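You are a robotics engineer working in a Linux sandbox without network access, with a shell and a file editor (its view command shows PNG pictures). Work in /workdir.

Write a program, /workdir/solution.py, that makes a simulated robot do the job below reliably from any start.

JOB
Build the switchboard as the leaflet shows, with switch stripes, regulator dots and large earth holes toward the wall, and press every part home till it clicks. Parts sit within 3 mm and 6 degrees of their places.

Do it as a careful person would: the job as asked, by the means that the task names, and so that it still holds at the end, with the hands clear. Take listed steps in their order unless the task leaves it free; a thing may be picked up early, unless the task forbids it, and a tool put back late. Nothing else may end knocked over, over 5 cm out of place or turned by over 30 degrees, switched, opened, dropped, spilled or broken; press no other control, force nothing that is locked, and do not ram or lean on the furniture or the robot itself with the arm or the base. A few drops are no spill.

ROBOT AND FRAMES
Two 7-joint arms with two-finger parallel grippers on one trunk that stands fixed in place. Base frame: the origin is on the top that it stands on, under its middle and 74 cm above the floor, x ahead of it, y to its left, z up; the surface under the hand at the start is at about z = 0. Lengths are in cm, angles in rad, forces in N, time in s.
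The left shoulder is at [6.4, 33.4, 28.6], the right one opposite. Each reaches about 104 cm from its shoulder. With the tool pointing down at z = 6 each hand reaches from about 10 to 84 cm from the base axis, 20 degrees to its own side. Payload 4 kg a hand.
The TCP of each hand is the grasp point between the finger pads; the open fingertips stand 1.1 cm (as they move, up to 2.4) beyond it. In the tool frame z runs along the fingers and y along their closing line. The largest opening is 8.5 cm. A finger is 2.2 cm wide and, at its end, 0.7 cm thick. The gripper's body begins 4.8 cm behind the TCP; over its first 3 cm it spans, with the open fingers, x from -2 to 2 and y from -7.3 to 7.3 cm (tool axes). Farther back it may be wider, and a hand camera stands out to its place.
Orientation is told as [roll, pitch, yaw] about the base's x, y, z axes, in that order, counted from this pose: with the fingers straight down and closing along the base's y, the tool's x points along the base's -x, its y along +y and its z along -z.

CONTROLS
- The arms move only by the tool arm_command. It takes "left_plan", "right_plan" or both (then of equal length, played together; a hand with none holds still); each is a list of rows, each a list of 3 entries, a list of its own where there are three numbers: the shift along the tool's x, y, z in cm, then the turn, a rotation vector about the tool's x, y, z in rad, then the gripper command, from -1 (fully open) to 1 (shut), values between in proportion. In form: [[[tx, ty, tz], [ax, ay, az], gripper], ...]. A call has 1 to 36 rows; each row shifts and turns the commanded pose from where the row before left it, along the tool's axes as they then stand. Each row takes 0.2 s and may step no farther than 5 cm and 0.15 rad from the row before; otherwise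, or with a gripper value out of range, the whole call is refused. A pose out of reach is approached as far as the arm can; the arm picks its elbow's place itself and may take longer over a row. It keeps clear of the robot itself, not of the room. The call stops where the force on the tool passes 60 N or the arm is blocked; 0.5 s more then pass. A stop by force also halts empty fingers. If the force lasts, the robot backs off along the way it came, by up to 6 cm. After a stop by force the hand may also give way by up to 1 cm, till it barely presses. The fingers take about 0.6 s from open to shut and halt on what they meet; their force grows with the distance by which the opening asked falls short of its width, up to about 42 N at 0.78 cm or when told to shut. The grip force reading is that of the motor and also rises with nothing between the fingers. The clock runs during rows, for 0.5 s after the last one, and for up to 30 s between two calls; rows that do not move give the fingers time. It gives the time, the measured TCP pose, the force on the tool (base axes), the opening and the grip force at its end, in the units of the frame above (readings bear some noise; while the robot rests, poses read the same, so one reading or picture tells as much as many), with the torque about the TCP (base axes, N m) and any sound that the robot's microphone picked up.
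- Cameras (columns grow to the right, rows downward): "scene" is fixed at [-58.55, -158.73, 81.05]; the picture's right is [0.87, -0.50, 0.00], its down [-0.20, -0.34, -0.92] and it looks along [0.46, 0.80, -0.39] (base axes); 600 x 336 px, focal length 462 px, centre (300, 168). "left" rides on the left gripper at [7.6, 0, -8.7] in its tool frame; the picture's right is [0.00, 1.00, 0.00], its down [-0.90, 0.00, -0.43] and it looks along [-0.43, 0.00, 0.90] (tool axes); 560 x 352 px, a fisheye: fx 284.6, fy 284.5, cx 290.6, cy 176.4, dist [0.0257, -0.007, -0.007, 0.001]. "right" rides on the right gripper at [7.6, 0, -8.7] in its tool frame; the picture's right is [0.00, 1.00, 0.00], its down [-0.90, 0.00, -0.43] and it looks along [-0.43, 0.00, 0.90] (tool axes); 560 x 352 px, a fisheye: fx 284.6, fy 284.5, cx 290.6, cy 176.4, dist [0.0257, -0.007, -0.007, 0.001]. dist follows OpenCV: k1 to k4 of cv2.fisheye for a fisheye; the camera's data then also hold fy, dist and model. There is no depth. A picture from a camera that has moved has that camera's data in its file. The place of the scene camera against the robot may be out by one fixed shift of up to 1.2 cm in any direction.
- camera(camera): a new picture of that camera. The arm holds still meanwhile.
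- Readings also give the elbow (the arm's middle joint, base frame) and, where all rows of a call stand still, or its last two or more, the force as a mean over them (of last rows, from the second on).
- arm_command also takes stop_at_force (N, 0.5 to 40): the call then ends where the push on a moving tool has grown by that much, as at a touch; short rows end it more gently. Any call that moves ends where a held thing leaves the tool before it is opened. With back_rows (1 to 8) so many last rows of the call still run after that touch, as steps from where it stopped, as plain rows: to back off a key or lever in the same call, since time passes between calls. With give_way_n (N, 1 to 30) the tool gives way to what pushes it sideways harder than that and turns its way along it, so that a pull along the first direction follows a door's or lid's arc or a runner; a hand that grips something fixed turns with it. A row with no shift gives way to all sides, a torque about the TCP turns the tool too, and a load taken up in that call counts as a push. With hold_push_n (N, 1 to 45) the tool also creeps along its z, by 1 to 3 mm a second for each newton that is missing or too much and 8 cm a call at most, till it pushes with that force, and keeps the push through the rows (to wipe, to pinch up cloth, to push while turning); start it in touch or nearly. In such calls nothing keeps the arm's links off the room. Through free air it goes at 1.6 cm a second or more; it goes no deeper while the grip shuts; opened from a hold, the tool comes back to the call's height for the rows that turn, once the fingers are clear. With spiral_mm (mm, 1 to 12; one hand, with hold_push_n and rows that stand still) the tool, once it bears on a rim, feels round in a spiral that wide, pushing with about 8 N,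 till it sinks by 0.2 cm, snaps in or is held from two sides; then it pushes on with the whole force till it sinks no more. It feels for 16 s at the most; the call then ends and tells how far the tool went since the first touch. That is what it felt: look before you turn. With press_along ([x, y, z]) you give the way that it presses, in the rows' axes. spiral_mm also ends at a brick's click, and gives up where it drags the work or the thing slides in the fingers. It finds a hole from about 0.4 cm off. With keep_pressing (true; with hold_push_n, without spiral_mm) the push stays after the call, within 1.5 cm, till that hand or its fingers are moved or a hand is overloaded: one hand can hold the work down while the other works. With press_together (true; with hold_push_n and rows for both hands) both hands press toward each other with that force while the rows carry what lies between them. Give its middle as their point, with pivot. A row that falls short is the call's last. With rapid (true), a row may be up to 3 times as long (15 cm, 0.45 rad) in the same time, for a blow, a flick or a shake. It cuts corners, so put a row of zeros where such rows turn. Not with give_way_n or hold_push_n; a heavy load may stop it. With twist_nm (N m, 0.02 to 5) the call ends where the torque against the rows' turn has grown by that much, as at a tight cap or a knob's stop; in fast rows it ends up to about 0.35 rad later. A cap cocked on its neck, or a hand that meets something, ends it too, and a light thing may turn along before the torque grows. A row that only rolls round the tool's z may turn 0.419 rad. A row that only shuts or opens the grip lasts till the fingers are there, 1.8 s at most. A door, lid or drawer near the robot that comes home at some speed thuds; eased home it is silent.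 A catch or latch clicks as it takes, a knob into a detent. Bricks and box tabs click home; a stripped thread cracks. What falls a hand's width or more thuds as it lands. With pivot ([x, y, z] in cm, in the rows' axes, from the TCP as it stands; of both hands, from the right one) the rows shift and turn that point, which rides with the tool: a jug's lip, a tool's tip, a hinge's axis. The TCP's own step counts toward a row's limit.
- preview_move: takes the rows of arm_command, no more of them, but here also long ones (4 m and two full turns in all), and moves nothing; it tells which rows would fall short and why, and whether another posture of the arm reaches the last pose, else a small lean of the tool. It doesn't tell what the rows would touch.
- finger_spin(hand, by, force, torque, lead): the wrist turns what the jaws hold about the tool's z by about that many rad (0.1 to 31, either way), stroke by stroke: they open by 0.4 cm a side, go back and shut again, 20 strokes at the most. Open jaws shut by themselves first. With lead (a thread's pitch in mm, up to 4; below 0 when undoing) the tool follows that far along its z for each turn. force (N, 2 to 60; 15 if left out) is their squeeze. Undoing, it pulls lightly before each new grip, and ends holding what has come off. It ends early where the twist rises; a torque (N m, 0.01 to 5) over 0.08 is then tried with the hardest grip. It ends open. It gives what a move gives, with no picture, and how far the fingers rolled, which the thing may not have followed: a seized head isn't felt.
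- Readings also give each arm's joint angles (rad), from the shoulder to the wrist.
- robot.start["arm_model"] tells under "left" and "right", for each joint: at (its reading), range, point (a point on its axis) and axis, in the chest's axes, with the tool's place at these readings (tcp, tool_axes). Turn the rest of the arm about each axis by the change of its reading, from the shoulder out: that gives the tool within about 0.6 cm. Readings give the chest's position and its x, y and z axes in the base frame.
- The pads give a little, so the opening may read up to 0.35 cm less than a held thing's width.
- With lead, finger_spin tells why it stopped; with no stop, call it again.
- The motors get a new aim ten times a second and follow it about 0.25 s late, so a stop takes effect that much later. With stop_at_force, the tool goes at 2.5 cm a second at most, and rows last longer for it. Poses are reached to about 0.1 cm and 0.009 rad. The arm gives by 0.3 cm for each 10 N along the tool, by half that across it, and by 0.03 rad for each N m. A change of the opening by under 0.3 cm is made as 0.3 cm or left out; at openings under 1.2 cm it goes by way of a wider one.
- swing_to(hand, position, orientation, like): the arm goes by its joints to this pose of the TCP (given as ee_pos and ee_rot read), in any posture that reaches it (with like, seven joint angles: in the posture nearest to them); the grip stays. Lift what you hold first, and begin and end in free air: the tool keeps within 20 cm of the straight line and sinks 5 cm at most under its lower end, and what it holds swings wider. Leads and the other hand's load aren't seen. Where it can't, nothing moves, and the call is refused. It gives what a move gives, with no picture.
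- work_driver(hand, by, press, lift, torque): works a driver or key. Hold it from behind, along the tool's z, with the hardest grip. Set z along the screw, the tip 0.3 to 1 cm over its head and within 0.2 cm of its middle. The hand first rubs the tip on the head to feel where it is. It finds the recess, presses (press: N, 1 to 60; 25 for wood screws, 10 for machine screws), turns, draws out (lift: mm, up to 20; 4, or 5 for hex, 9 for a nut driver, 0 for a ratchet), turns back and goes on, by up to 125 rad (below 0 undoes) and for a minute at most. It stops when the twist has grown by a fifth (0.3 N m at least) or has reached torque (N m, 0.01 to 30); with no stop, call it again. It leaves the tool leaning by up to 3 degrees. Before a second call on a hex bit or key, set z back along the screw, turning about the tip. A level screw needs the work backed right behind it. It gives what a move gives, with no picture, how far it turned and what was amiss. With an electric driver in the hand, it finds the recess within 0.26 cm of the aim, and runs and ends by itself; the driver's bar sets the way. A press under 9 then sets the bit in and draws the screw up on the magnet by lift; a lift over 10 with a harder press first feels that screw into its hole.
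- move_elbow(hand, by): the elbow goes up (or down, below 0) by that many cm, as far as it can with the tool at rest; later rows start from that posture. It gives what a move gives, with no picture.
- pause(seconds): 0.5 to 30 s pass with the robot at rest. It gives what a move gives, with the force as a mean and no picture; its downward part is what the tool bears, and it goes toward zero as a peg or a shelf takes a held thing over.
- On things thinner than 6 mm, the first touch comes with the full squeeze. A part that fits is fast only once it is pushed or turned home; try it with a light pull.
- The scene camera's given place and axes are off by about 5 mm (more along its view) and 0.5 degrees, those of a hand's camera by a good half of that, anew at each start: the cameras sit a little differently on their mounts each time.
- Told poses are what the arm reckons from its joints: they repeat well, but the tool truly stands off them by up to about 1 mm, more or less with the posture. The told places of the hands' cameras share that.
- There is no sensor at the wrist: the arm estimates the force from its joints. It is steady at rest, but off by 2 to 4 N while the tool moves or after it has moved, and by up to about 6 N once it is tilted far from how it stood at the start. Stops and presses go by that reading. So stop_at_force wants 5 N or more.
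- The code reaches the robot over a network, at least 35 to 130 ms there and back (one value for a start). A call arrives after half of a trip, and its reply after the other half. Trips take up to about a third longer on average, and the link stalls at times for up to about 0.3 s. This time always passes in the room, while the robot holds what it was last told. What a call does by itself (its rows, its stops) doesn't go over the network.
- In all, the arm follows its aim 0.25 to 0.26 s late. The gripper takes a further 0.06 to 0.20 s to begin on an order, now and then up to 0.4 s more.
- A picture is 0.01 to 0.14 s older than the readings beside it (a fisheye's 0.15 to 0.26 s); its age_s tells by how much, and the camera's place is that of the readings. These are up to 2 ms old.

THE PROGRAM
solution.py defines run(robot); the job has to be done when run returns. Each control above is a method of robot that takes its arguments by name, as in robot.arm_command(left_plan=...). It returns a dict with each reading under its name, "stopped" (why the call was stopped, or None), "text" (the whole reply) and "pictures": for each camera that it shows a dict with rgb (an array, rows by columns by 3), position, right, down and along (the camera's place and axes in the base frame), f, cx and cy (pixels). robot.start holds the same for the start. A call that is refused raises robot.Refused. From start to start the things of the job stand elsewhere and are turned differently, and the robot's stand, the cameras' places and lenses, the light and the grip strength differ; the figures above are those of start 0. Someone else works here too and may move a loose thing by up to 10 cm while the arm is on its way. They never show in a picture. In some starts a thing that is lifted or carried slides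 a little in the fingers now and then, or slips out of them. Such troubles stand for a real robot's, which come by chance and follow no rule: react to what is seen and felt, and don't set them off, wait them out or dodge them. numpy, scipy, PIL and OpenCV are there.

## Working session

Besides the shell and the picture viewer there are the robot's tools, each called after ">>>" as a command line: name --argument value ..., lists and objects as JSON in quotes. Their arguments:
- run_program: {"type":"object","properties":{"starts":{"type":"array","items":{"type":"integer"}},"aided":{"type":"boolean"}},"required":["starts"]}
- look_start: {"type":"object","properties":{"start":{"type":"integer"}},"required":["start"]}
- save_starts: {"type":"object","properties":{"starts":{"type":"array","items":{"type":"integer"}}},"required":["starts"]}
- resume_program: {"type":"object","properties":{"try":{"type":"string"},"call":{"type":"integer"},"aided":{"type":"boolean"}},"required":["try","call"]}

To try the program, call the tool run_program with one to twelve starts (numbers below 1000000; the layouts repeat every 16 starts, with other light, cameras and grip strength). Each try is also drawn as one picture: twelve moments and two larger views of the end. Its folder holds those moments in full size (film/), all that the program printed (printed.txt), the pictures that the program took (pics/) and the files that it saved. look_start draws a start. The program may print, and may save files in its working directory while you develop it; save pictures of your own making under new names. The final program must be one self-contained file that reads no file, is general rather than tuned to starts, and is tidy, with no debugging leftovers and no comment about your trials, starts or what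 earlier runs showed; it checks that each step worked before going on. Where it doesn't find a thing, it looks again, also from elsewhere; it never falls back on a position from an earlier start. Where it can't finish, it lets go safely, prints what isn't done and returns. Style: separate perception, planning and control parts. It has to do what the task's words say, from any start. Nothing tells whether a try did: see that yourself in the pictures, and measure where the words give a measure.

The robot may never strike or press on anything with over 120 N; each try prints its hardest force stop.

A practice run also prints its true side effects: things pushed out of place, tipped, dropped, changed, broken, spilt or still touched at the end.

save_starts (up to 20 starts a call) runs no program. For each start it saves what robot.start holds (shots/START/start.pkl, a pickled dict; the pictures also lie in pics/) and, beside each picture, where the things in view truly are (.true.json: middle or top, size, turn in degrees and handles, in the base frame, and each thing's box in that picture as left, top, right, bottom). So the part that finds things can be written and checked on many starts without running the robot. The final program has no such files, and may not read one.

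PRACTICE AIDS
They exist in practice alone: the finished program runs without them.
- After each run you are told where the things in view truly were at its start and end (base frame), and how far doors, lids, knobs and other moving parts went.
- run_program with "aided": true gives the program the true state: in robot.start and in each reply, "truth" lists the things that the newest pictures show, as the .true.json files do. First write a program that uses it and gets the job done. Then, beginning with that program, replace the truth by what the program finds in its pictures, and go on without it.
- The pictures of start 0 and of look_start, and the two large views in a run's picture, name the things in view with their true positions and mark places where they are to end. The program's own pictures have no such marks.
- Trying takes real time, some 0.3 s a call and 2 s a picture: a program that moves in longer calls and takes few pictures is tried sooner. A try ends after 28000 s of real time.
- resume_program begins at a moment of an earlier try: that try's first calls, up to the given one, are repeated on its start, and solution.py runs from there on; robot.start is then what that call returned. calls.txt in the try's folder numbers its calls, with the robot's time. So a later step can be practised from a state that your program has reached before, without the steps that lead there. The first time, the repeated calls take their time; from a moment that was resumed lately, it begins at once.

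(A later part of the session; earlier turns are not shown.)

```bash
cd /workdir; ls; ls src dev; wc -l src/*.py; cat src/a_head.py
```

```text
dev
pics
runs
shots
solution.py
src
start0
v
dev:
base.py
boards.pkl
boards2.pkl
crops.py
exp.py
lib.py
measure_board.py
mont.py
mount0.pkl
mv.py
pole.py
stats.npy
stats.py
t1.py
t2.py
t3.py
t4.py
t5.py
t_find.py

src:
a_head.py
b_product.py
bb_robot.py
c_picture.py
d_fit.py
e_sight.py
f_scene.py
  115 src/a_head.py
  177 src/b_product.py
  135 src/bb_robot.py
  145 src/c_picture.py
  103 src/d_fit.py
  154 src/e_sight.py
  322 src/f_scene.py
 1151 total
"""Builds the modular switchboard with two arms and their hand cameras.

Sections: geometry, the product, perception, planning, control, the job.
Lengths are in cm, angles in rad, forces in N. A pose is a 4 x 4 matrix.
"""
import itertools
from dataclasses import dataclass, field, replace

import cv2
import numpy as np
from scipy import ndimage
from scipy.sparse.csgraph import dijkstra
from scipy.spatial import ConvexHull
from scipy.spatial.transform import Rotation

# ======================================================================================
# Geometry
# ======================================================================================

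X, Y, Z = np.eye(3)
POINTING_DOWN = np.diag([-1.0, 1.0, -1.0])


class Trouble(Exception):
    """A step did not work; the job looks again and tries anew."""


def unit(v):
    return v / np.maximum(np.linalg.norm(v, axis=-1, keepdims=True), 1e-9)


def turn(vector):
    return Rotation.from_rotvec(vector).as_matrix()


def turn_vector(matrix):
    return Rotation.from_matrix(matrix).as_rotvec()


def pose(position=(0, 0, 0), axes=np.eye(3)):
    result = np.eye(4)
    result[:3, :3], result[:3, 3] = axes, position
    return result


def flat_pose(x, y, z, yaw):
    c, s = np.cos(yaw), np.sin(yaw)
    return np.array([[c, -s, 0, x], [s, c, 0, y], [0, 0, 1, z], [0, 0, 0, 1.0]])


def inverse(a):
    return pose(-a[:3, :3].T @ a[:3, 3], a[:3, :3].T)


def place(a, points):
    return np.asarray(points, float) @ a[:3, :3].T + a[:3, 3]


def shifted(a, shift):
    result = np.array(a)
    result[..., :3, 3] += shift
    return result


def yaw_of(a):
    return np.arctan2(a[1, 0], a[0, 0])


def apart(a, b):
    """Horizontal distance between two points."""
    return float(np.hypot(a[0] - b[0], a[1] - b[1]))


def pose_gap(a, b):
    return np.linalg.norm(a[:3, 3] - b[:3, 3]), np.linalg.norm(turn_vector(a[:3, :3].T @ b[:3, :3]))


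def tool_axes(yaw, tilt=0.0):
    """Tool axes with the camera toward yaw; a tilt above 0 lifts the camera."""
    return turn(Z * (yaw + np.pi)) @ turn(Y * tilt) @ POINTING_DOWN


def grid(*axes):
    return np.stack(np.meshgrid(*axes, indexing="ij"), -1).reshape(-1, len(axes)).astype(float)


@dataclass
class Box:
    frame: np.ndarray
    half: np.ndarray

    @staticmethod
    def between(frame, low, high):
        low, high = np.array(low, float), np.array(high, float)
        return Box(frame @ pose((low + high) / 2), (high - low) / 2)

    def corners(self, margin=0.0):
        return place(self.frame, grid([-1, 1], [-1, 1], [-1, 1]) * (self.half + margin))

    def distance(self, points):
        excess = np.abs((points - self.frame[:3, 3]) @ self.frame[:3, :3]) - self.half
        outside = np.maximum(excess, 0)
        return np.sqrt((outside * outside).sum(-1)) + np.minimum(excess.max(-1), 0)


def line_distance(points, start, end):
    line, offset = end - start, points - start
    share = np.clip((offset * line).sum(-1) / (line * line).sum(-1), 0, 1)
    return np.linalg.norm(offset - share[..., None] * line, axis=-1)


def balls_along(start, end, count, radius):
    """Balls as rows of x, y, z and radius."""
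    centres = np.linspace(start, end, count, axis=-2)
    return np.concatenate([centres, np.full(centres.shape[:-1] + (1,), radius)], -1)
```

```bash
cd /workdir; cat src/b_product.py src/bb_robot.py
```

```text
# ======================================================================================
# The product
# ======================================================================================
# A part's frame has its origin under its foot, z out of its face and y toward the end
# that belongs at the wall. The board's frame lies on its top, with y toward the wall.

TABLE, DARK, WHITE, GREY, RED, ORANGE = range(6)


def oblong(width, length, z, y=0.0):
    corners = np.array([[-1, -1], [1, -1], [1, 1], [-1, 1]]) * [width / 2, length / 2] + [0, y]
    return np.column_stack([corners, np.broadcast_to(z, 4)])


def disc(diameter, z, x=0.0, y=0.0):
    angle = (np.arange(16) + 0.5) * np.pi / 8
    radius = diameter / 2
    return np.column_stack([x + radius * np.cos(angle), y + radius * np.sin(angle), np.full(16, z)])


class Shape:
    """A stack of convex solids, each given as (material, rings of corners, marks on top).

    Faces that look alike form one patch; patch 0 is the background.
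    """

    def __init__(self, *solids):
        faces, self.materials = [], [TABLE]

        def add_patch(polygons, material, span):
            faces.extend((polygon, len(self.materials), span) for polygon in polygons)
            self.materials.append(material)

        for material, rings, marks in solids:
            span = rings[0][:, 2].min(), rings[-1][:, 2].max()
            add_patch([rings[0][::-1]], material, span)
            for low, high in zip(rings, rings[1:]):
                sides = [np.array([low[i - 1], low[i], high[i], high[i - 1]]) for i in range(len(low))]
                for group in [sides] if len(sides) > 4 else [[side] for side in sides]:
                    add_patch(group, material, span)
            add_patch([rings[-1]], material, span)
            for mark_material, ring in marks:
                add_patch([ring], mark_material, span)
        polygons, self.patches, self.spans = zip(*faces)
        self.patches, self.spans, self.materials = map(np.array, (self.patches, self.spans, self.materials))
        self.corners = np.concatenate(polygons)
        ends = np.cumsum([len(polygon) for polygon in polygons])
        self.faces = [np.arange(end - len(polygon), end) for polygon, end in zip(polygons, ends)]
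        self.next_corner = np.concatenate([np.roll(face, -1) for face in self.faces])
        self.face_of_corner = np.repeat(np.arange(len(polygons)), [len(face) for face in self.faces])
        self.normals = np.array([unit(np.cross(p[1] - p[0], p[2] - p[1])) for p in polygons])
        self.middles = np.array([polygon.mean(0) for polygon in polygons])
        self.low, self.high = self.corners.min(0), self.corners.max(0)
        self.centre = (self.low + self.high) / 2

    def box(self, at):
        return Box.between(at, self.low, self.high)

    def facing(self, eye):
        return ((eye - self.middles) * self.normals).sum(1) > 0

    def resting(self, down):
        """The pose on a level surface after tipping onto the side in this direction."""
        planes = ConvexHull(self.corners).equations
        rate = planes[:, :3] @ down
        way = -(planes[:, :3] @ self.centre + planes[:, 3]) / np.where(rate > 1e-6, rate, np.nan)
        plane = planes[np.nanargmin(way)]
        hinge = unit(np.cross(down, -Z)) if abs(down[2]) < 0.5 else Y
        rough = turn(hinge * np.arccos(-down[2]))
        axes = turn(np.cross(rough @ plane[:3], -Z)) @ rough
        return pose([*-(axes @ self.centre)[:2], -plane[3]], axes)


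@dataclass(eq=False)
class Kind:
    """What is known about one sort of part."""
    name: str
    family: str
    shape: Shape
    symmetry: int           # turns about z that look alike; 0 for a round part
    grip_height: float      # where the pads hold it
    press_height: float     # where the fingertips press it
    press_opening: float = 0.0

    def __post_init__(self):
        sides = [X, -X] if self.symmetry == 0 else [X, -X, Y, -Y]
        self.rests = [self.shape.resting(down) for down in [-Z, *sides, Z]]

    def alike(self):
        """The turns of the part's frame that leave the part as it is."""
        return [flat_pose(0, 0, 0, yaw) for yaw in np.linspace(0, 2 * np.pi, self.symmetry or 12, endpoint=False)]


FACE = 2.9


def module(width, plate, marks=(), *extras):
    body = [oblong(width - 0.85, 3.4, 0), oblong(width - 0.25, 4.0, 0.3), oblong(width - 0.25, 4.0, 2.05)]
    return Shape((DARK, body, ()), (plate, [oblong(width, 4.5, 2.05), oblong(width, 4.5, FACE)], marks), *extras)


def switch(name, rocker, stripe):
    def sloped(ring):
        return ring + np.outer(0.33 + 0.085 * ring[:, 1], Z)

    foot = oblong(1.7, 3.8, FACE)
    solid = rocker, [foot, sloped(foot)], [(stripe, sloped(oblong(0.9, 0.4, FACE, 1.25)))]
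    return Kind(name, "narrow", module(2.2, WHITE, (), solid), 1, 2.47, FACE + 0.33)


def stud(material, diameter, height, z=FACE):
    return material, [disc(diameter, z), disc(diameter, z + height)], ()


def dots(*spots):
    return [(DARK, disc(diameter, FACE, x, y)) for x, y, diameter in spots]


WHITE_SWITCH = switch("white switch", WHITE, DARK)
RED_SWITCH = switch("red switch", RED, WHITE)
BLANK = Kind("blank", "narrow", module(2.2, GREY), 2, 2.47, FACE)
INDICATOR = Kind("indicator", "narrow", module(2.2, WHITE, (), stud(WHITE, 0.95, 0.7)), 2, 2.47, FACE, 1.8)
OUTLET = Kind("outlet", "wide", module(4.5, WHITE, dots(
    (0, 1.2, 0.84), (-0.85, -0.15, 0.54), (0.85, -0.15, 0.54), (-0.96, -1.2, 0.6), (0.96, -1.2, 0.6))), 1, 2.47, FACE)
REGULATOR = Kind("regulator", "wide", module(4.5, WHITE, dots(*[
    (1.8 * np.sin(angle), 1.8 * np.cos(angle), 0.37 + 0.08 * angle) for angle in np.linspace(-1.75, 1.75, 5)]),
    stud(DARK, 0.6, 1.0)), 1, 2.47, FACE, 1.8)
LENS = Kind("lens", "cap", Shape(stud(ORANGE, 1.63, 1.4, 0)), 0, 1.15, 1.4)
KNOB = Kind("regulator grip", "cap", Shape(stud(DARK, 2.66, 1.6, 0)), 0, 1.2, 1.6)
SMALL_KINDS = [WHITE_SWITCH, RED_SWITCH, BLANK, INDICATOR, OUTLET, REGULATOR, LENS, KNOB]


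def cover_shape():
    def bar(width, length, x, y):
        return WHITE, [oblong(width, length, z, y) + X * x for z in (0, 0.7)], ()

    return Shape(bar(18.6, 2.8, 0, 0), bar(18.6, 2.1, 0, 7.15), bar(18.6, 2.1, 0, -7.15),
                 bar(2.1, 16.4, 10.35, 0), bar(2.1, 16.4, -10.35, 0))


COVER = Kind("cover", "cover", cover_shape(), 2, 0.5, 0.7)

PITCH, ROW, BOARD_TOP, BATTEN = 2.3, 3.75, 5.15, 1.6


@dataclass(eq=False)
class Seat:
    """Where a part belongs: its column, its row (1 is at the wall) and its foot over the board's top."""
    kind: Kind
    column: float
    row: int
    foot: float = -2.0

    def pose(self, board):
        return board @ pose((self.column * PITCH, self.row * ROW, self.foot))


LEAFLET = [
    Seat(WHITE_SWITCH, -3.5, 1), Seat(WHITE_SWITCH, -2.5, 1), Seat(WHITE_SWITCH, -1.5, 1), Seat(BLANK, -0.5, 1),
    Seat(WHITE_SWITCH, 0.5, 1), Seat(WHITE_SWITCH, 1.5, 1), Seat(REGULATOR, 3, 1),
    Seat(OUTLET, -3, -1), Seat(RED_SWITCH, -1.5, -1), Seat(INDICATOR, -0.5, -1),
    Seat(BLANK, 0.5, -1), Seat(RED_SWITCH, 1.5, -1), Seat(OUTLET, 3, -1),
    Seat(LENS, -0.5, -1, 0.9), Seat(KNOB, 3, 1, 0.95),
    Seat(COVER, 0, 0, 0.05),
]


def board_shape():
    slots = [(DARK, oblong(seat.kind.shape.high[0] * 2 - 0.12, 4.09, 0, seat.row * ROW) + X * seat.column * PITCH)
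             for seat in LEAFLET if seat.foot < 0]
    rim = [oblong(22.2, 15.8, -0.01), oblong(22.2, 15.8, 0)]
    return Shape((WHITE, rim, [(GREY, oblong(21.78, 15.4, 0)), *slots]))


BOARD = board_shape()


# ======================================================================================
# The robot's shape and kinematics
# ======================================================================================

SIDES = ("left", "right")
WIDEST = 8.5
LINK_RADIUS = 5.0
POLE = np.concatenate([balls_along([0, 0, 1], [0, 0, 7], 3, 5.8), balls_along([-10, 0, 11], [5.5, 0, 11], 6, 4.6),
                       balls_along([-2.5, 0, 14], [-25, 0, 110], 25, 3.8)])


def fingertip(opening):
    """How far the fingertips stand beyond the TCP."""
    return np.sqrt(32.66 - (opening / 2 - 0.5) ** 2) - 3.29


def hand_balls(opening, narrowest):
    """The hand in the tool's frame, for all openings between these two."""
    inner, tip = opening / 2, fingertip(narrowest)
    half = [(x, inner + out, tip - back, 0) for x in (-1.1, 0, 1.1) for out, back in ((0, 0), (0.7, 0), (1.4, 0.6))]
    half += [(x, inner + 0.7, tip - back, 0.8) for x in (-0.45, 0.45) for back in (1.3, 2.4, 3.5)]
    half += [(0, inner + 1.2, tip - 5.5, 2.1), (0, inner / 2 + 3.4, -5.4, 2.1), (0, 5.4, -7.5, 2.2),
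             (0, 2, -7, 2.3), (5.8, 2.6, -15.2, 2.6)]
    middle = [(8.1, 0, -9.9, 2.4), (5, 0, -11.5, 2.2), (-3.8, 0, -10.2, 2.6)]
    return np.concatenate([half, np.array(half) * [1, -1, 1, 1], middle, balls_along(Z * -12.5, Z * -31, 6, 4.4)])


def finger_boxes(tool, opening):
    """What the fingers hide from their own camera."""
    inner, tip = opening / 2, fingertip(opening)
    spans = [(1.1, inner, inner + 1.45, tip - 4, tip), (1.9, inner, inner + 3.2, tip - 6.5, tip - 3.7),
             (1.9, inner / 2, 7.5, -8, min(-4.2, tip - 7.5))]
    return [Box.between(tool @ flat_pose(0, 0, 0, yaw), (-x, near, back), (x, far, front))
            for yaw in (0, np.pi) for x, near, far, back, front in spans]


def joint_turns(angles, axis):
    """Rotation matrices about y (axis 1) or z (axis 2)."""
    first, second = (axis + 1) % 3, (axis + 2) % 3
    result = np.zeros(np.shape(angles) + (3, 3))
    result[..., axis, axis] = 1
    result[..., first, first] = result[..., second, second] = np.cos(angles)
    result[..., second, first] = np.sin(angles)
    result[..., first, second] = -result[..., second, first]
    return result


def chain(angles):
    """The rotation of joints that turn about z, y, z and so on."""
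    result = joint_turns(angles[0], 2)
    for index, angle in enumerate(angles[1:]):
        result = result @ joint_turns(angle, 1 + index % 2)
    return result


def wrapped(angle):
    return (angle + np.pi) % (2 * np.pi) - np.pi


class Kinematics:
    """One arm, measured from the robot's model of it stretched straight up."""
    SWIVELS = np.array([0, 0.45, -0.45, 0.95, -0.95, 1.5, -1.5])

    def __init__(self, model, chest):
        points, axes = np.array(model["point"]) + chest, unit(np.array(model["axis"]))
        tool = pose(np.array(model["tcp"]) + chest, Rotation.from_matrix(np.transpose(model["tool_axes"])).as_matrix())
        for index in reversed(range(7)):
            undo = pose(points[index], turn(-axes[index] * model["at"][index])) @ pose(-points[index])
            points[index + 1:], axes[index + 1:] = place(undo, points[index + 1:]), axes[index + 1:] @ undo[:3, :3].T
            tool = undo @ tool
        self.signs = np.sign((axes * [Z, Y, Z, Y, Z, Y, Z]).sum(1))
        self.limits = np.array(model["range"]).T
        self.shoulder = np.r_[points[0, :2], points[1, 2]]
        self.upper_arm = np.array([0, points[2, 1] - points[0, 1], points[3, 2] - points[1, 2]])
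        self.forearm = np.array([0, points[4, 1] - points[2, 1], points[5, 2] - points[3, 2]])
        self.hand_length = tool[2, 3] - points[5, 2]
        self.tool_axes = tool[:3, :3]
        self.column = balls_along(self.shoulder * [1, 1, 0.05], self.shoulder, 8, LINK_RADIUS + 0.3)

    def forward(self, joints):
        """Elbow, wrist and tool pose for any array of postures."""
        angles = np.moveaxis(joints * self.signs, -1, 0)
        upper = chain(angles[:2])
        lower = upper @ chain(angles[2:4])
        hand = lower @ chain(angles[4:])
        elbow = self.shoulder + upper @ self.upper_arm
        wrist = elbow + lower @ self.forearm
        tool = np.zeros(elbow.shape[:-1] + (4, 4))
        tool[..., :3, :3], tool[..., 3, 3] = hand @ self.tool_axes, 1
        tool[..., :3, 3] = wrist + hand[..., 2] * self.hand_length
        return elbow, wrist, tool

    def links(self, elbow, wrist):
        shoulder = np.broadcast_to(self.shoulder, elbow.shape)
        return np.concatenate([balls_along(shoulder, elbow, 9, LINK_RADIUS + 0.4)[..., 1:, :],
                               balls_along(elbow, wrist, 7, LINK_RADIUS)[..., 1:, :]], -2)

    def balls(self, joints, opening):
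        """The whole arm in one posture."""
        elbow, wrist, tool = self.forward(joints)
        hand = hand_balls(opening, opening)
        hand = np.column_stack([place(tool, hand[:, :3]), hand[:, 3]])
        return np.concatenate([self.column, self.links(elbow, wrist), hand[hand[:, 3] > 0]])

    def postures(self, tools):
        """All elbow-up postures for each tool pose, and how awkward each is (infinite if impossible)."""
        (_, first, upper), (_, second, lower), swivel = self.upper_arm, self.forearm, self.SWIVELS
        hand = tools[:, None, :3, :3] @ self.tool_axes.T
        wrist = tools[:, None, :3, 3] - hand[..., 2] * self.hand_length - self.shoulder
        excess = (wrist ** 2).sum(-1) - self.upper_arm @ self.upper_arm - self.forearm @ self.forearm
        with np.errstate(invalid="ignore", divide="ignore"):
            a, b = 2 * upper * lower, 2 * first * lower * np.sin(swivel)
            bend = np.arctan2(b, a) + np.arccos((excess - 2 * first * second * np.cos(swivel)) / np.hypot(a, b))
            local = self.upper_arm + chain([swivel, bend]) @ self.forearm
            radius = np.hypot(wrist[..., 0], wrist[..., 1])
            heading = np.arctan2(wrist[..., 1], wrist[..., 0]) - np.arcsin(local[..., 1] / radius)
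            lean = (np.arctan2(np.sqrt(radius ** 2 - local[..., 1] ** 2), wrist[..., 2])
                    - np.arctan2(local[..., 0], local[..., 2]))
            rest = np.swapaxes(chain([heading, lean, swivel, bend]), -1, -2) @ hand
            angles = np.stack(np.broadcast_arrays(
                heading, lean, swivel, bend, np.arctan2(rest[..., 1, 2], rest[..., 0, 2]),
                np.arccos(np.clip(rest[..., 2, 2], -1, 1)), np.arctan2(rest[..., 2, 1], -rest[..., 2, 0])), -1)
        flipped = angles * [1, 1, 1, 1, 1, -1, 1] + np.array([0, 0, 0, 0, np.pi, 0, np.pi])
        joints = np.nan_to_num(wrapped(np.concatenate([angles, flipped], 1)) * self.signs, nan=np.pi)
        room = np.minimum(joints - self.limits[0], self.limits[1] - joints).min(-1)
        size = np.abs(joints)
        cost = 2 * size[..., 2] + 3 * ramp(room, 0.25, 0) + 5 * ramp(size[..., 3], 0.75, 0.3)
        cost += 3 * ramp(size[..., 4], 1.6, 3) + 3 * ramp(size[..., 0], 2.0, 3)
        return joints, np.where((room > 0.05) & (size[..., 3] > 0.3), cost, np.inf)


def swing_time(first, second):
    return 0.8 + 2.9 * np.abs(first - second).max(-1)
```

```bash
cd /workdir; cat src/c_picture.py src/d_fit.py
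```

```text
# ======================================================================================
# Perception: pictures
# ======================================================================================

@dataclass
class Picture:
    """A picture with its projection. The camera's frame is right, down, along."""
    rgb: np.ndarray
    usable: np.ndarray
    frame: np.ndarray
    focal: np.ndarray
    centre: np.ndarray
    fisheye: np.ndarray = None

    @staticmethod
    def from_reply(data, mount=np.eye(4)):
        rgb = np.asarray(data["rgb"], np.float32)
        axes = Rotation.from_matrix(np.array([data["right"], data["down"], data["along"]], float).T)
        picture = Picture(rgb, np.ones(rgb.shape[:2], np.uint8), pose(data["position"], axes.as_matrix()) @ mount,
                          np.array([data["f"], data.get("fy", data["f"])], float), np.array([data["cx"], data["cy"]]))
        if data.get("model") == "fisheye":
            picture.fisheye = np.r_[np.array(data["dist"], float)[::-1], 1]
            picture.usable[:] = 0
            cv2.circle(picture.usable, tuple(picture.centre.astype(int).tolist()), 312, 1, -1)
        return picture

    @property
    def eye(self):
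        return self.frame[:3, 3]

    def project(self, points, frame=None):
        frame = self.frame if frame is None else frame
        local = (points - frame[:3, 3]) @ frame[:3, :3]
        if self.fisheye is None:
            return self.centre + self.focal * local[..., :2] / np.maximum(local[..., 2:], 1e-3)
        radius = np.maximum(np.hypot(local[..., 0], local[..., 1]), 1e-9)
        angle = np.minimum(np.arctan2(radius, local[..., 2]), 1.45)
        bent = angle * np.polyval(self.fisheye, angle * angle)
        return self.centre + self.focal * local[..., :2] * (bent / radius)[..., None]

    def rays(self, pixels):
        flat = (np.asarray(pixels, float) - self.centre) / self.focal
        if self.fisheye is None:
            return np.concatenate([flat, np.ones_like(flat[..., :1])], -1) @ self.frame[:3, :3].T
        angle = bent = np.maximum(np.linalg.norm(flat, axis=-1, keepdims=True), 1e-9)
        for _ in range(4):
            angle = bent / np.polyval(self.fisheye, angle * angle)
        return np.concatenate([flat * np.sin(angle) / bent, np.cos(angle)], -1) @ self.frame[:3, :3].T

    def on_plane(self, pixels, height):
        rays = self.rays(pixels)
        return self.eye + rays * (height - self.eye[2]) / np.minimum(rays[..., 2:], -1e-3)

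    def shows(self, pixels):
        return sample(self.usable, pixels, cv2.INTER_NEAREST) > 0

    def close_up(self, point, radius, scale=None):
        """The neighbourhood of a point as a plain camera aimed at it would see it; scale is in px per cm."""
        distance = np.linalg.norm(point - self.eye)
        native = self.focal[0] / distance
        scale = scale or float(np.clip(native, 9, min(24, 280 / radius)))
        along = (point - self.eye) / distance
        right = unit(np.cross(self.frame[:3, 1], along))
        half = int(radius * scale)
        view = Picture(None, None, pose(self.eye, np.column_stack([right, np.cross(along, right), along])),
                       np.full(2, scale * distance), np.full(2, float(half)))
        steps = np.arange(2 * half + 1)
        pixels = self.project(self.eye + view.rays(np.dstack(np.meshgrid(steps, steps))))
        smooth = cv2.GaussianBlur(self.rgb, (0, 0), 0.4 * native / scale) if native > 1.4 * scale else self.rgb
        view.rgb = np.maximum(sample(smooth, pixels, cv2.INTER_CUBIC, cv2.BORDER_REPLICATE), 0)
        view.usable = sample(self.usable, pixels, cv2.INTER_NEAREST)
        return view

    def paint_box(self, image, box, value, margin=0.0):
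        corners = box.corners(margin)
        first, second = np.triu_indices(8, 1)
        share = np.linspace(0, 1, 9)[:, None, None]
        points = (corners[first] * share + corners[second] * (1 - share)).reshape(-1, 3)
        points = points[(points - self.eye) @ self.frame[:3, 2] > 0.5]
        if len(points) > 2:
            hull = cv2.convexHull(np.clip(self.project(points), -3000, 3000).round().astype(np.int32))
            cv2.fillConvexPoly(image, hull, value)

    def hide(self, boxes, margin=0.0):
        for box in boxes:
            self.paint_box(self.usable, box, 0, margin)

    def labels(self, shape, at):
        """For each pixel the patch of the shape that it shows, with the shape at this pose."""
        image = np.zeros(self.usable.shape, np.uint8)
        corners = np.clip(self.project(place(at, shape.corners)), -2000, 2000)
        corners = (corners * 16).round().astype(np.int32)
        eye = place(inverse(at), self.eye)
        depth = np.maximum(shape.spans[:, 0] - eye[2], eye[2] - shape.spans[:, 1])
        order = np.lexsort((shape.normals[:, 2].round(2), -depth))
        for face in order[shape.facing(eye)[order]]:
            cv2.fillConvexPoly(image, corners[shape.faces[face]], int(shape.patches[face]), cv2.LINE_8, 4)
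        return image


def sample(image, pixels, method=cv2.INTER_LINEAR, border=cv2.BORDER_CONSTANT):
    flat = np.clip(pixels, -1e4, 1e4).astype(np.float32).reshape(-1, 2)
    values = cv2.remap(image, np.resize(flat, (len(flat) // 1000 + 1, 1000, 2)), None, method, borderMode=border)
    return values.reshape((-1,) + image.shape[2:])[:len(flat)].reshape(pixels.shape[:-1] + image.shape[2:])


def colour_features(rgb):
    """Log brightness, and the red and blue shares against green."""
    logs = np.log(rgb + 6.0)
    return np.stack([logs.mean(-1), logs[..., 0] - logs[..., 1], logs[..., 2] - logs[..., 1]], -1)


def ramp(value, zero, one):
    return np.clip((value - zero) / (one - zero), 0, 1)


def greenness(features):
    """How much greener than grey a colour is; low for wood, floor and all parts."""
    red, blue = features[..., 1], features[..., 2]
    return np.minimum(-(red + blue) / 2, 0.06 - 1.2 * red)


def peak(response, steps):
    """The place and height of each row's maximum, between the samples."""
    rows = np.arange(len(response))
    best = np.clip(response.argmax(1), 1, len(steps) - 2)
    before, top, after = response[rows, best - 1], response[rows, best], response[rows, best + 1]
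    between = np.clip(0.5 * (before - after) / np.minimum(before - 2 * top + after, -1e-6), -1, 1)
    return steps[best] + between * (steps[1] - steps[0]), np.where(top >= np.maximum(before, after), top, 0)


def edge_pixels(picture, points, along, frame=None):
    """Pixels of points on edges, with each edge's normal in the picture."""
    pixels = picture.project(points, frame)
    tangents = unit(picture.project(points + 0.01 * along, frame) - pixels)
    return pixels, np.column_stack([-tangents[:, 1], tangents[:, 0]])


def profiles(image, pixels, normals, steps):
    """The picture's values across edges, averaged along them a little."""
    across = pixels[:, None] + steps[:, None] * normals[:, None]
    along = np.column_stack([normals[:, 1], -normals[:, 0]])[:, None]
    return sum(sample(image, across + side * along, cv2.INTER_CUBIC) for side in (-1, 0, 1)) / 3


# ======================================================================================
# Perception: fitting the parts' shapes
# ======================================================================================

def patch_colours(view, shape, labels):
    count = len(shape.materials)
    inner = cv2.erode(labels, np.ones((3, 3))) == cv2.dilate(labels, np.ones((3, 3)))
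    weights = (view.usable * np.where(inner, 1.0, 0.02)).ravel()
    sums = [np.bincount(labels.ravel(), weights * view.rgb[..., channel].ravel(), count) for channel in range(3)]
    return np.column_stack(sums) / (np.bincount(labels.ravel(), weights, count)[:, None] + 1e-6)


def match_edges(view, shape, at, reach):
    """Seeks the shape's visible edges in the view, up to reach pixels from where they should be.

    Gives points of the shape, their edges' normals, where they were found, and how clearly.
    """
    labels = view.labels(shape, at)
    colours = patch_colours(view, shape, labels)
    first = np.flatnonzero(shape.facing(place(inverse(at), view.eye))[shape.face_of_corner])
    lines = shape.corners[shape.next_corner[first]] - shape.corners[first]
    counts = np.ceil(np.linalg.norm(lines, axis=1) / 0.3).astype(int)
    edge = np.repeat(np.arange(len(first)), counts)
    share = (np.arange(len(edge)) - (np.cumsum(counts) - counts)[edge] + 0.5) / counts[edge]
    points = shape.corners[first[edge]] + lines[edge] * share[:, None]
    pixels, normals = edge_pixels(view, place(at, points), unit(lines[edge]) @ at[:3, :3].T)
    inside, outside = (sample(labels, pixels + side * normals, cv2.INTER_NEAREST) for side in (-1.3, 1.3))
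    keep = (inside == shape.patches[shape.face_of_corner[first[edge]]]) & (outside < inside)
    keep &= view.shows(pixels + 2 * normals) & view.shows(pixels - 2 * normals)
    points, pixels, normals, inside, outside = (a[keep] for a in (points, pixels, normals, inside, outside))
    if not len(points):
        return points, normals, pixels, np.zeros(0)
    steps = np.arange(-reach - 1.5, reach + 1.6, 0.5)
    values = profiles(view.rgb, pixels, normals, steps)
    contrast = np.where(outside[:, None] == 0, values[:, -2:].mean(1), colours[outside]) - colours[inside]
    response = ((values[:, 4:] - values[:, :-4]) * unit(contrast)[:, None]).sum(-1)
    offsets, strength = peak(response * (1 - 0.4 * (steps[2:-2] / (reach + 0.5)) ** 2), steps[2:-2])
    clarity = ramp(np.minimum(strength, np.linalg.norm(contrast, axis=1)), 6, 40)
    return points, normals, pixels + offsets[:, None] * normals, clarity


def adjust(views, shape, poses, count, reaches):
    """Finds count unknowns, each expected within about 1, so that the shape's edges meet those in the views.

    poses(unknowns) gives the shape's pose for each view.
    """
    unknowns = np.zeros(count)
    for reach in reaches:
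        matches = [match_edges(view, shape, at, reach) for view, at in zip(views, poses(unknowns))]
        clarity = np.concatenate([match[3] for match in matches])

        def misses(trial):
            return np.concatenate([((view.project(place(at, points)) - found) * normals).sum(1)
                                   for view, at, (points, normals, found, _) in zip(views, poses(trial), matches)])

        miss = misses(unknowns)
        slopes = np.column_stack([(misses(unknowns + step) - miss) / 0.01 for step in 0.01 * np.eye(count)])
        step = np.zeros(count)
        for softness in reach * np.array([1, 0.6, 0.4, 0.3]):
            weighted = slopes.T * clarity / (1 + ((miss + slopes @ step) / softness) ** 2)
            step = -np.linalg.solve(weighted @ slopes + np.eye(count), weighted @ miss + unknowns)
        unknowns = unknowns + step
    return unknowns


def nudge(amounts):
    return pose(amounts[:3], turn(amounts[3:]))


def refine(view, shape, start, axes, freedom, reaches=(3, 2, 1.5, 1.5)):
    """The pose at which the shape fits; freedom is how far it may be off along and about these axes."""
    pivot = pose(place(start, shape.centre), axes)
    spread = np.diag(freedom)[np.flatnonzero(freedom)]

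    def poses(unknowns):
        return [pivot @ nudge(unknowns @ spread) @ inverse(pivot) @ start]

    return poses(adjust([view], shape, poses, len(spread), reaches))[0]


def agreement(view, shape, at):
    """The share of the shape's visible edges that the view shows in their place."""
    points, normals, found, clarity = match_edges(view, shape, at, 3)
    miss = ((view.project(place(at, points)) - found) * normals).sum(1)
    return float((ramp(clarity, 0, 0.3) * ramp(np.abs(miss), 1.6, 0.6)).sum() / (len(points) + 3))


def calibrate(pictures, board, leeway):
    """The board's pose and the error of the camera's mount, from several pictures of the empty board."""
    views = [picture.close_up(board[:3, 3], 16) for picture in pictures]
    spread = np.diag([1, 1, 0.3, 0, 0, 0.05])[[0, 1, 2, 5]] * leeway

    def solution(unknowns):
        return board @ nudge(unknowns[:4] @ spread), nudge(unknowns[4:] * np.repeat([0.12, 0.002], 3))

    def poses(unknowns):
        at, mount = solution(unknowns)
        return [picture.frame @ inverse(mount) @ inverse(picture.frame) @ at for picture in pictures]

    best = adjust(views, BOARD, poses, 10, (8, 6, 4, 3, 2, 1.5, 1.5))
    return *solution(best), np.median([agreement(view, BOARD, at) for view, at in zip(views, poses(best))])
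```

```bash
cd /workdir; cat src/e_sight.py
```

```text
# ======================================================================================
# Perception: telling the parts apart
# ======================================================================================

# Colour features less those of the table nearby: means, then spreads.
# Two rows for each material: its upright faces, then those that face up.
LOOKS = np.array([
    [-0.50, 0.00, -0.02, 0.45, 0.055, 0.075], [0.00, 0.00, 0.00, 0.18, 0.035, 0.035],
    [-0.90, 0.11, 0.05, 0.35, 0.060, 0.110], [-0.20, 0.18, 0.19, 0.22, 0.040, 0.045],
    [0.25, 0.12, 0.10, 0.36, 0.050, 0.070], [0.88, 0.17, 0.16, 0.24, 0.040, 0.040],
    [0.00, 0.12, 0.10, 0.36, 0.050, 0.070], [0.60, 0.17, 0.17, 0.24, 0.040, 0.040],
    [-0.55, 0.95, -0.05, 0.40, 0.400, 0.150], [0.00, 0.95, 0.05, 0.35, 0.400, 0.150],
    [-0.50, 0.70, -0.65, 0.35, 0.170, 0.300], [0.20, 0.65, -0.60, 0.28, 0.200, 0.300],
], np.float32)
LEVEL = [0.5, 0.5, 0.08, 0, 0, 0.15]


def table_colours(picture):
    """For each pixel the colour features of the bare table around it."""
    features = colour_features(cv2.GaussianBlur(picture.rgb, (0, 0), 0.7))
    weight = ramp(greenness(features), 0.06, 0.13) * picture.usable
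    sums = np.dstack([features * weight[..., None], weight]).astype(np.float32)
    sums = cv2.resize(sums, None, fx=0.25, fy=0.25, interpolation=cv2.INTER_AREA)
    sums = cv2.GaussianBlur(sums, (0, 0), 5) + 0.01 * cv2.GaussianBlur(sums, (0, 0), 25) + 1e-12
    return cv2.resize(sums[..., :3] / sums[..., 3:], picture.rgb.shape[1::-1])


def gains(picture, table):
    """For each pixel and each row of LOOKS, how much better it explains the pixel than the table does."""
    off = ((colour_features(picture.rgb) - table)[..., None, :] - LOOKS[:, :3]) / LOOKS[:, 3:]
    cost = 3.5 * np.log1p((off * off).sum(-1) / 4) + np.log(LOOKS[:, 3:]).sum(1)
    gain = np.clip(cost[..., :2].min(-1, keepdims=True) - cost, -8, 8) * picture.usable[..., None]
    gain[..., :2] = 0
    return gain.astype(np.float32)


def looks_of(view, shape, at):
    """For each pixel the row of LOOKS that it would show; 0 beside the shape."""
    rows = 2 * shape.materials
    rows[shape.patches] += shape.normals @ at[2, :3] > 0.6
    return rows[view.labels(shape, at)]


@dataclass
class Sighting:
    kind: Kind
    pose: np.ndarray
    distance: float = 0.0                       # from which it was seen
    doubts: dict = field(default_factory=dict)  # how much worse each kind fits
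    face_seen: bool = False
    poses: dict = field(default_factory=dict)   # the best pose of each kind


class Neighbourhood:
    """The part of a picture around one thing, for trying shapes on it."""

    def __init__(self, picture, table, point, radius, scale=None):
        self.view = picture.close_up(point, radius, scale)
        self.gain = gains(self.view, sample(table, picture.project(point)[None], border=cv2.BORDER_REPLICATE)[0])
        self.scale = self.view.focal[0] / np.linalg.norm(point - picture.eye)

    def score(self, shape, at):
        rows = looks_of(self.view, shape, at)
        return np.take_along_axis(self.gain, rows[..., None], -1).sum() / self.scale ** 2

    def best_shift(self, shape, at, reach):
        """The score and the pose after the best level shift of up to reach cm."""
        rows = looks_of(self.view, shape, at)
        down, right = np.nonzero(rows)
        steps = np.arange(-int(reach * self.scale), int(reach * self.scale) + 1, 2)
        shifts = grid(steps, steps).astype(int)
        height, width, count = self.gain.shape
        index = ((down * width + right) * count + rows[down, right])[:, None] + shifts @ [count, width * count]
        scores = self.gain.take(index, mode="clip").sum(0)
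        centre = place(at, shape.centre)
        found = self.view.on_plane(self.view.project(centre) + shifts[scores.argmax()], centre[2])
        return scores.max() / self.scale ** 2, shifted(at, found - centre)

    def confirms(self, shape, at):
        """Whether the shape is in view at this pose, with its colours and edges, and stands free."""
        inside = self.view.labels(shape, at) > 0
        if not inside.any() or self.view.usable[inside].mean() < 0.8:
            return False
        gap, band = (cv2.dilate(inside.astype(np.uint8), np.ones((2 * int(width * self.scale) + 1,) * 2)) > 0
                     for width in (0.3, 0.8))
        crowded = (self.gain.max(-1)[band & ~gap] > 2.5).mean()
        mean_gain = self.score(shape, at) * self.scale ** 2 / inside.sum()
        return crowded < 0.3 and mean_gain > 1.0 and agreement(self.view, shape, at) > 0.42


def settled(kind, rough, floor):
    """The resting pose of this kind that is nearest to a rough pose, or None."""
    rest = max(kind.rests, key=lambda candidate: candidate[2, :3] @ rough[2, :3])
    if rest[2, :3] @ rough[2, :3] < 0.94:
        return None
    at = flat_pose(0, 0, floor, yaw_of(rough @ inverse(rest))) @ rest
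    return shifted(at, (place(rough, Z * 1.5) - place(at, Z * 1.5)) * [1, 1, 0])


def rough_poses(near, point, kinds, floor):
    """The best few guesses at what lies at this point, as (score, kind, pose)."""
    guesses = []
    for kind in kinds:
        for rest in kind.rests:
            lying = abs(rest[2, 2]) < 0.5
            if lying and min(rest[2, :2]) > -0.5:
                continue
            period = 2 * np.pi if lying else {"narrow": np.pi, "wide": np.pi / 2, "cap": 0.1}[kind.family]
            tries = [near.best_shift(kind.shape, flat_pose(*point[:2], floor, yaw) @ rest, 2.0)
                     for yaw in np.arange(0, period - 0.01, np.pi / 12)]
            score, at = max(tries, key=lambda attempt: attempt[0])
            guesses.append((score, kind, at))
    guesses.sort(key=lambda guess: -guess[0])
    return [guess for guess in guesses[:3] if guess[0] > 0.75 * guesses[0][0]]


def identify(picture, table, guesses, floor):
    """Tries each kind and each way round on rough (kind, pose) guesses; gives the best as a sighting, or None."""
    point = place(guesses[0][1], guesses[0][0].shape.centre)
    wide, near = Neighbourhood(picture, table, point, 4.6, 8), Neighbourhood(picture, table, point, 4.6)
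    fits = []
    for guessed, rough in guesses:
        rough = refine(wide.view, guessed.shape, rough, np.eye(3), LEVEL, (4, 3, 2))
        for kind in [other for other in SMALL_KINDS if other.family == guessed.family]:
            if kind.family == "cap" and kind is not guessed:
                continue
            for quarters in range(0, 4, {"narrow": 2, "wide": 1, "cap": 4}[kind.family]):
                at = settled(kind, rough @ flat_pose(0, 0, 0, quarters * np.pi / 2), floor)
                if at is not None:
                    at = refine(near.view, kind.shape, at, np.eye(3), LEVEL, (3, 2, 1.5))
                    fits.append((near.score(kind.shape, at) + feature_support(near.view, kind.shape, at), kind, at))
    best, kind, at = max(fits, key=lambda fit: fit[0])
    if not near.confirms(kind.shape, at):
        return None
    fits = sorted((fit for fit in fits if fit[1].family == kind.family), key=lambda fit: fit[0])
    doubts, poses = {fit[1]: best - fit[0] for fit in fits}, {fit[1]: fit[2] for fit in fits}
    distance = float(np.linalg.norm(picture.eye - point))
    return Sighting(kind, at, distance, doubts, bool(unit(picture.eye - point) @ at[:3, 2] > 0.45 and distance < 27), poses)


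def recognise(picture, table, point, floor=0.0):
    near = Neighbourhood(picture, table, point, 6.0, 5)
    guesses = rough_poses(near, point, [WHITE_SWITCH, OUTLET, LENS, KNOB], floor)
    return identify(picture, table, [guess[1:] for guess in guesses], floor) if guesses else None


def feature_support(view, shape, at):
    """How well the view bears out the edges of what stands on a module's face, or is drawn on it."""
    points, normals, found, clarity = match_edges(view, shape, at, 2)
    miss = ((view.project(place(at, points)) - found) * normals).sum(1)
    feature = (points[:, 2] > FACE - 0.01) & (np.abs(points[:, :2]) < shape.high[:2] - 0.1).all(1)
    return 0.2 * float((ramp(clarity, 0, 0.3) * ramp(np.abs(miss), 1.4, 0.4) - 0.4)[feature].sum())
```

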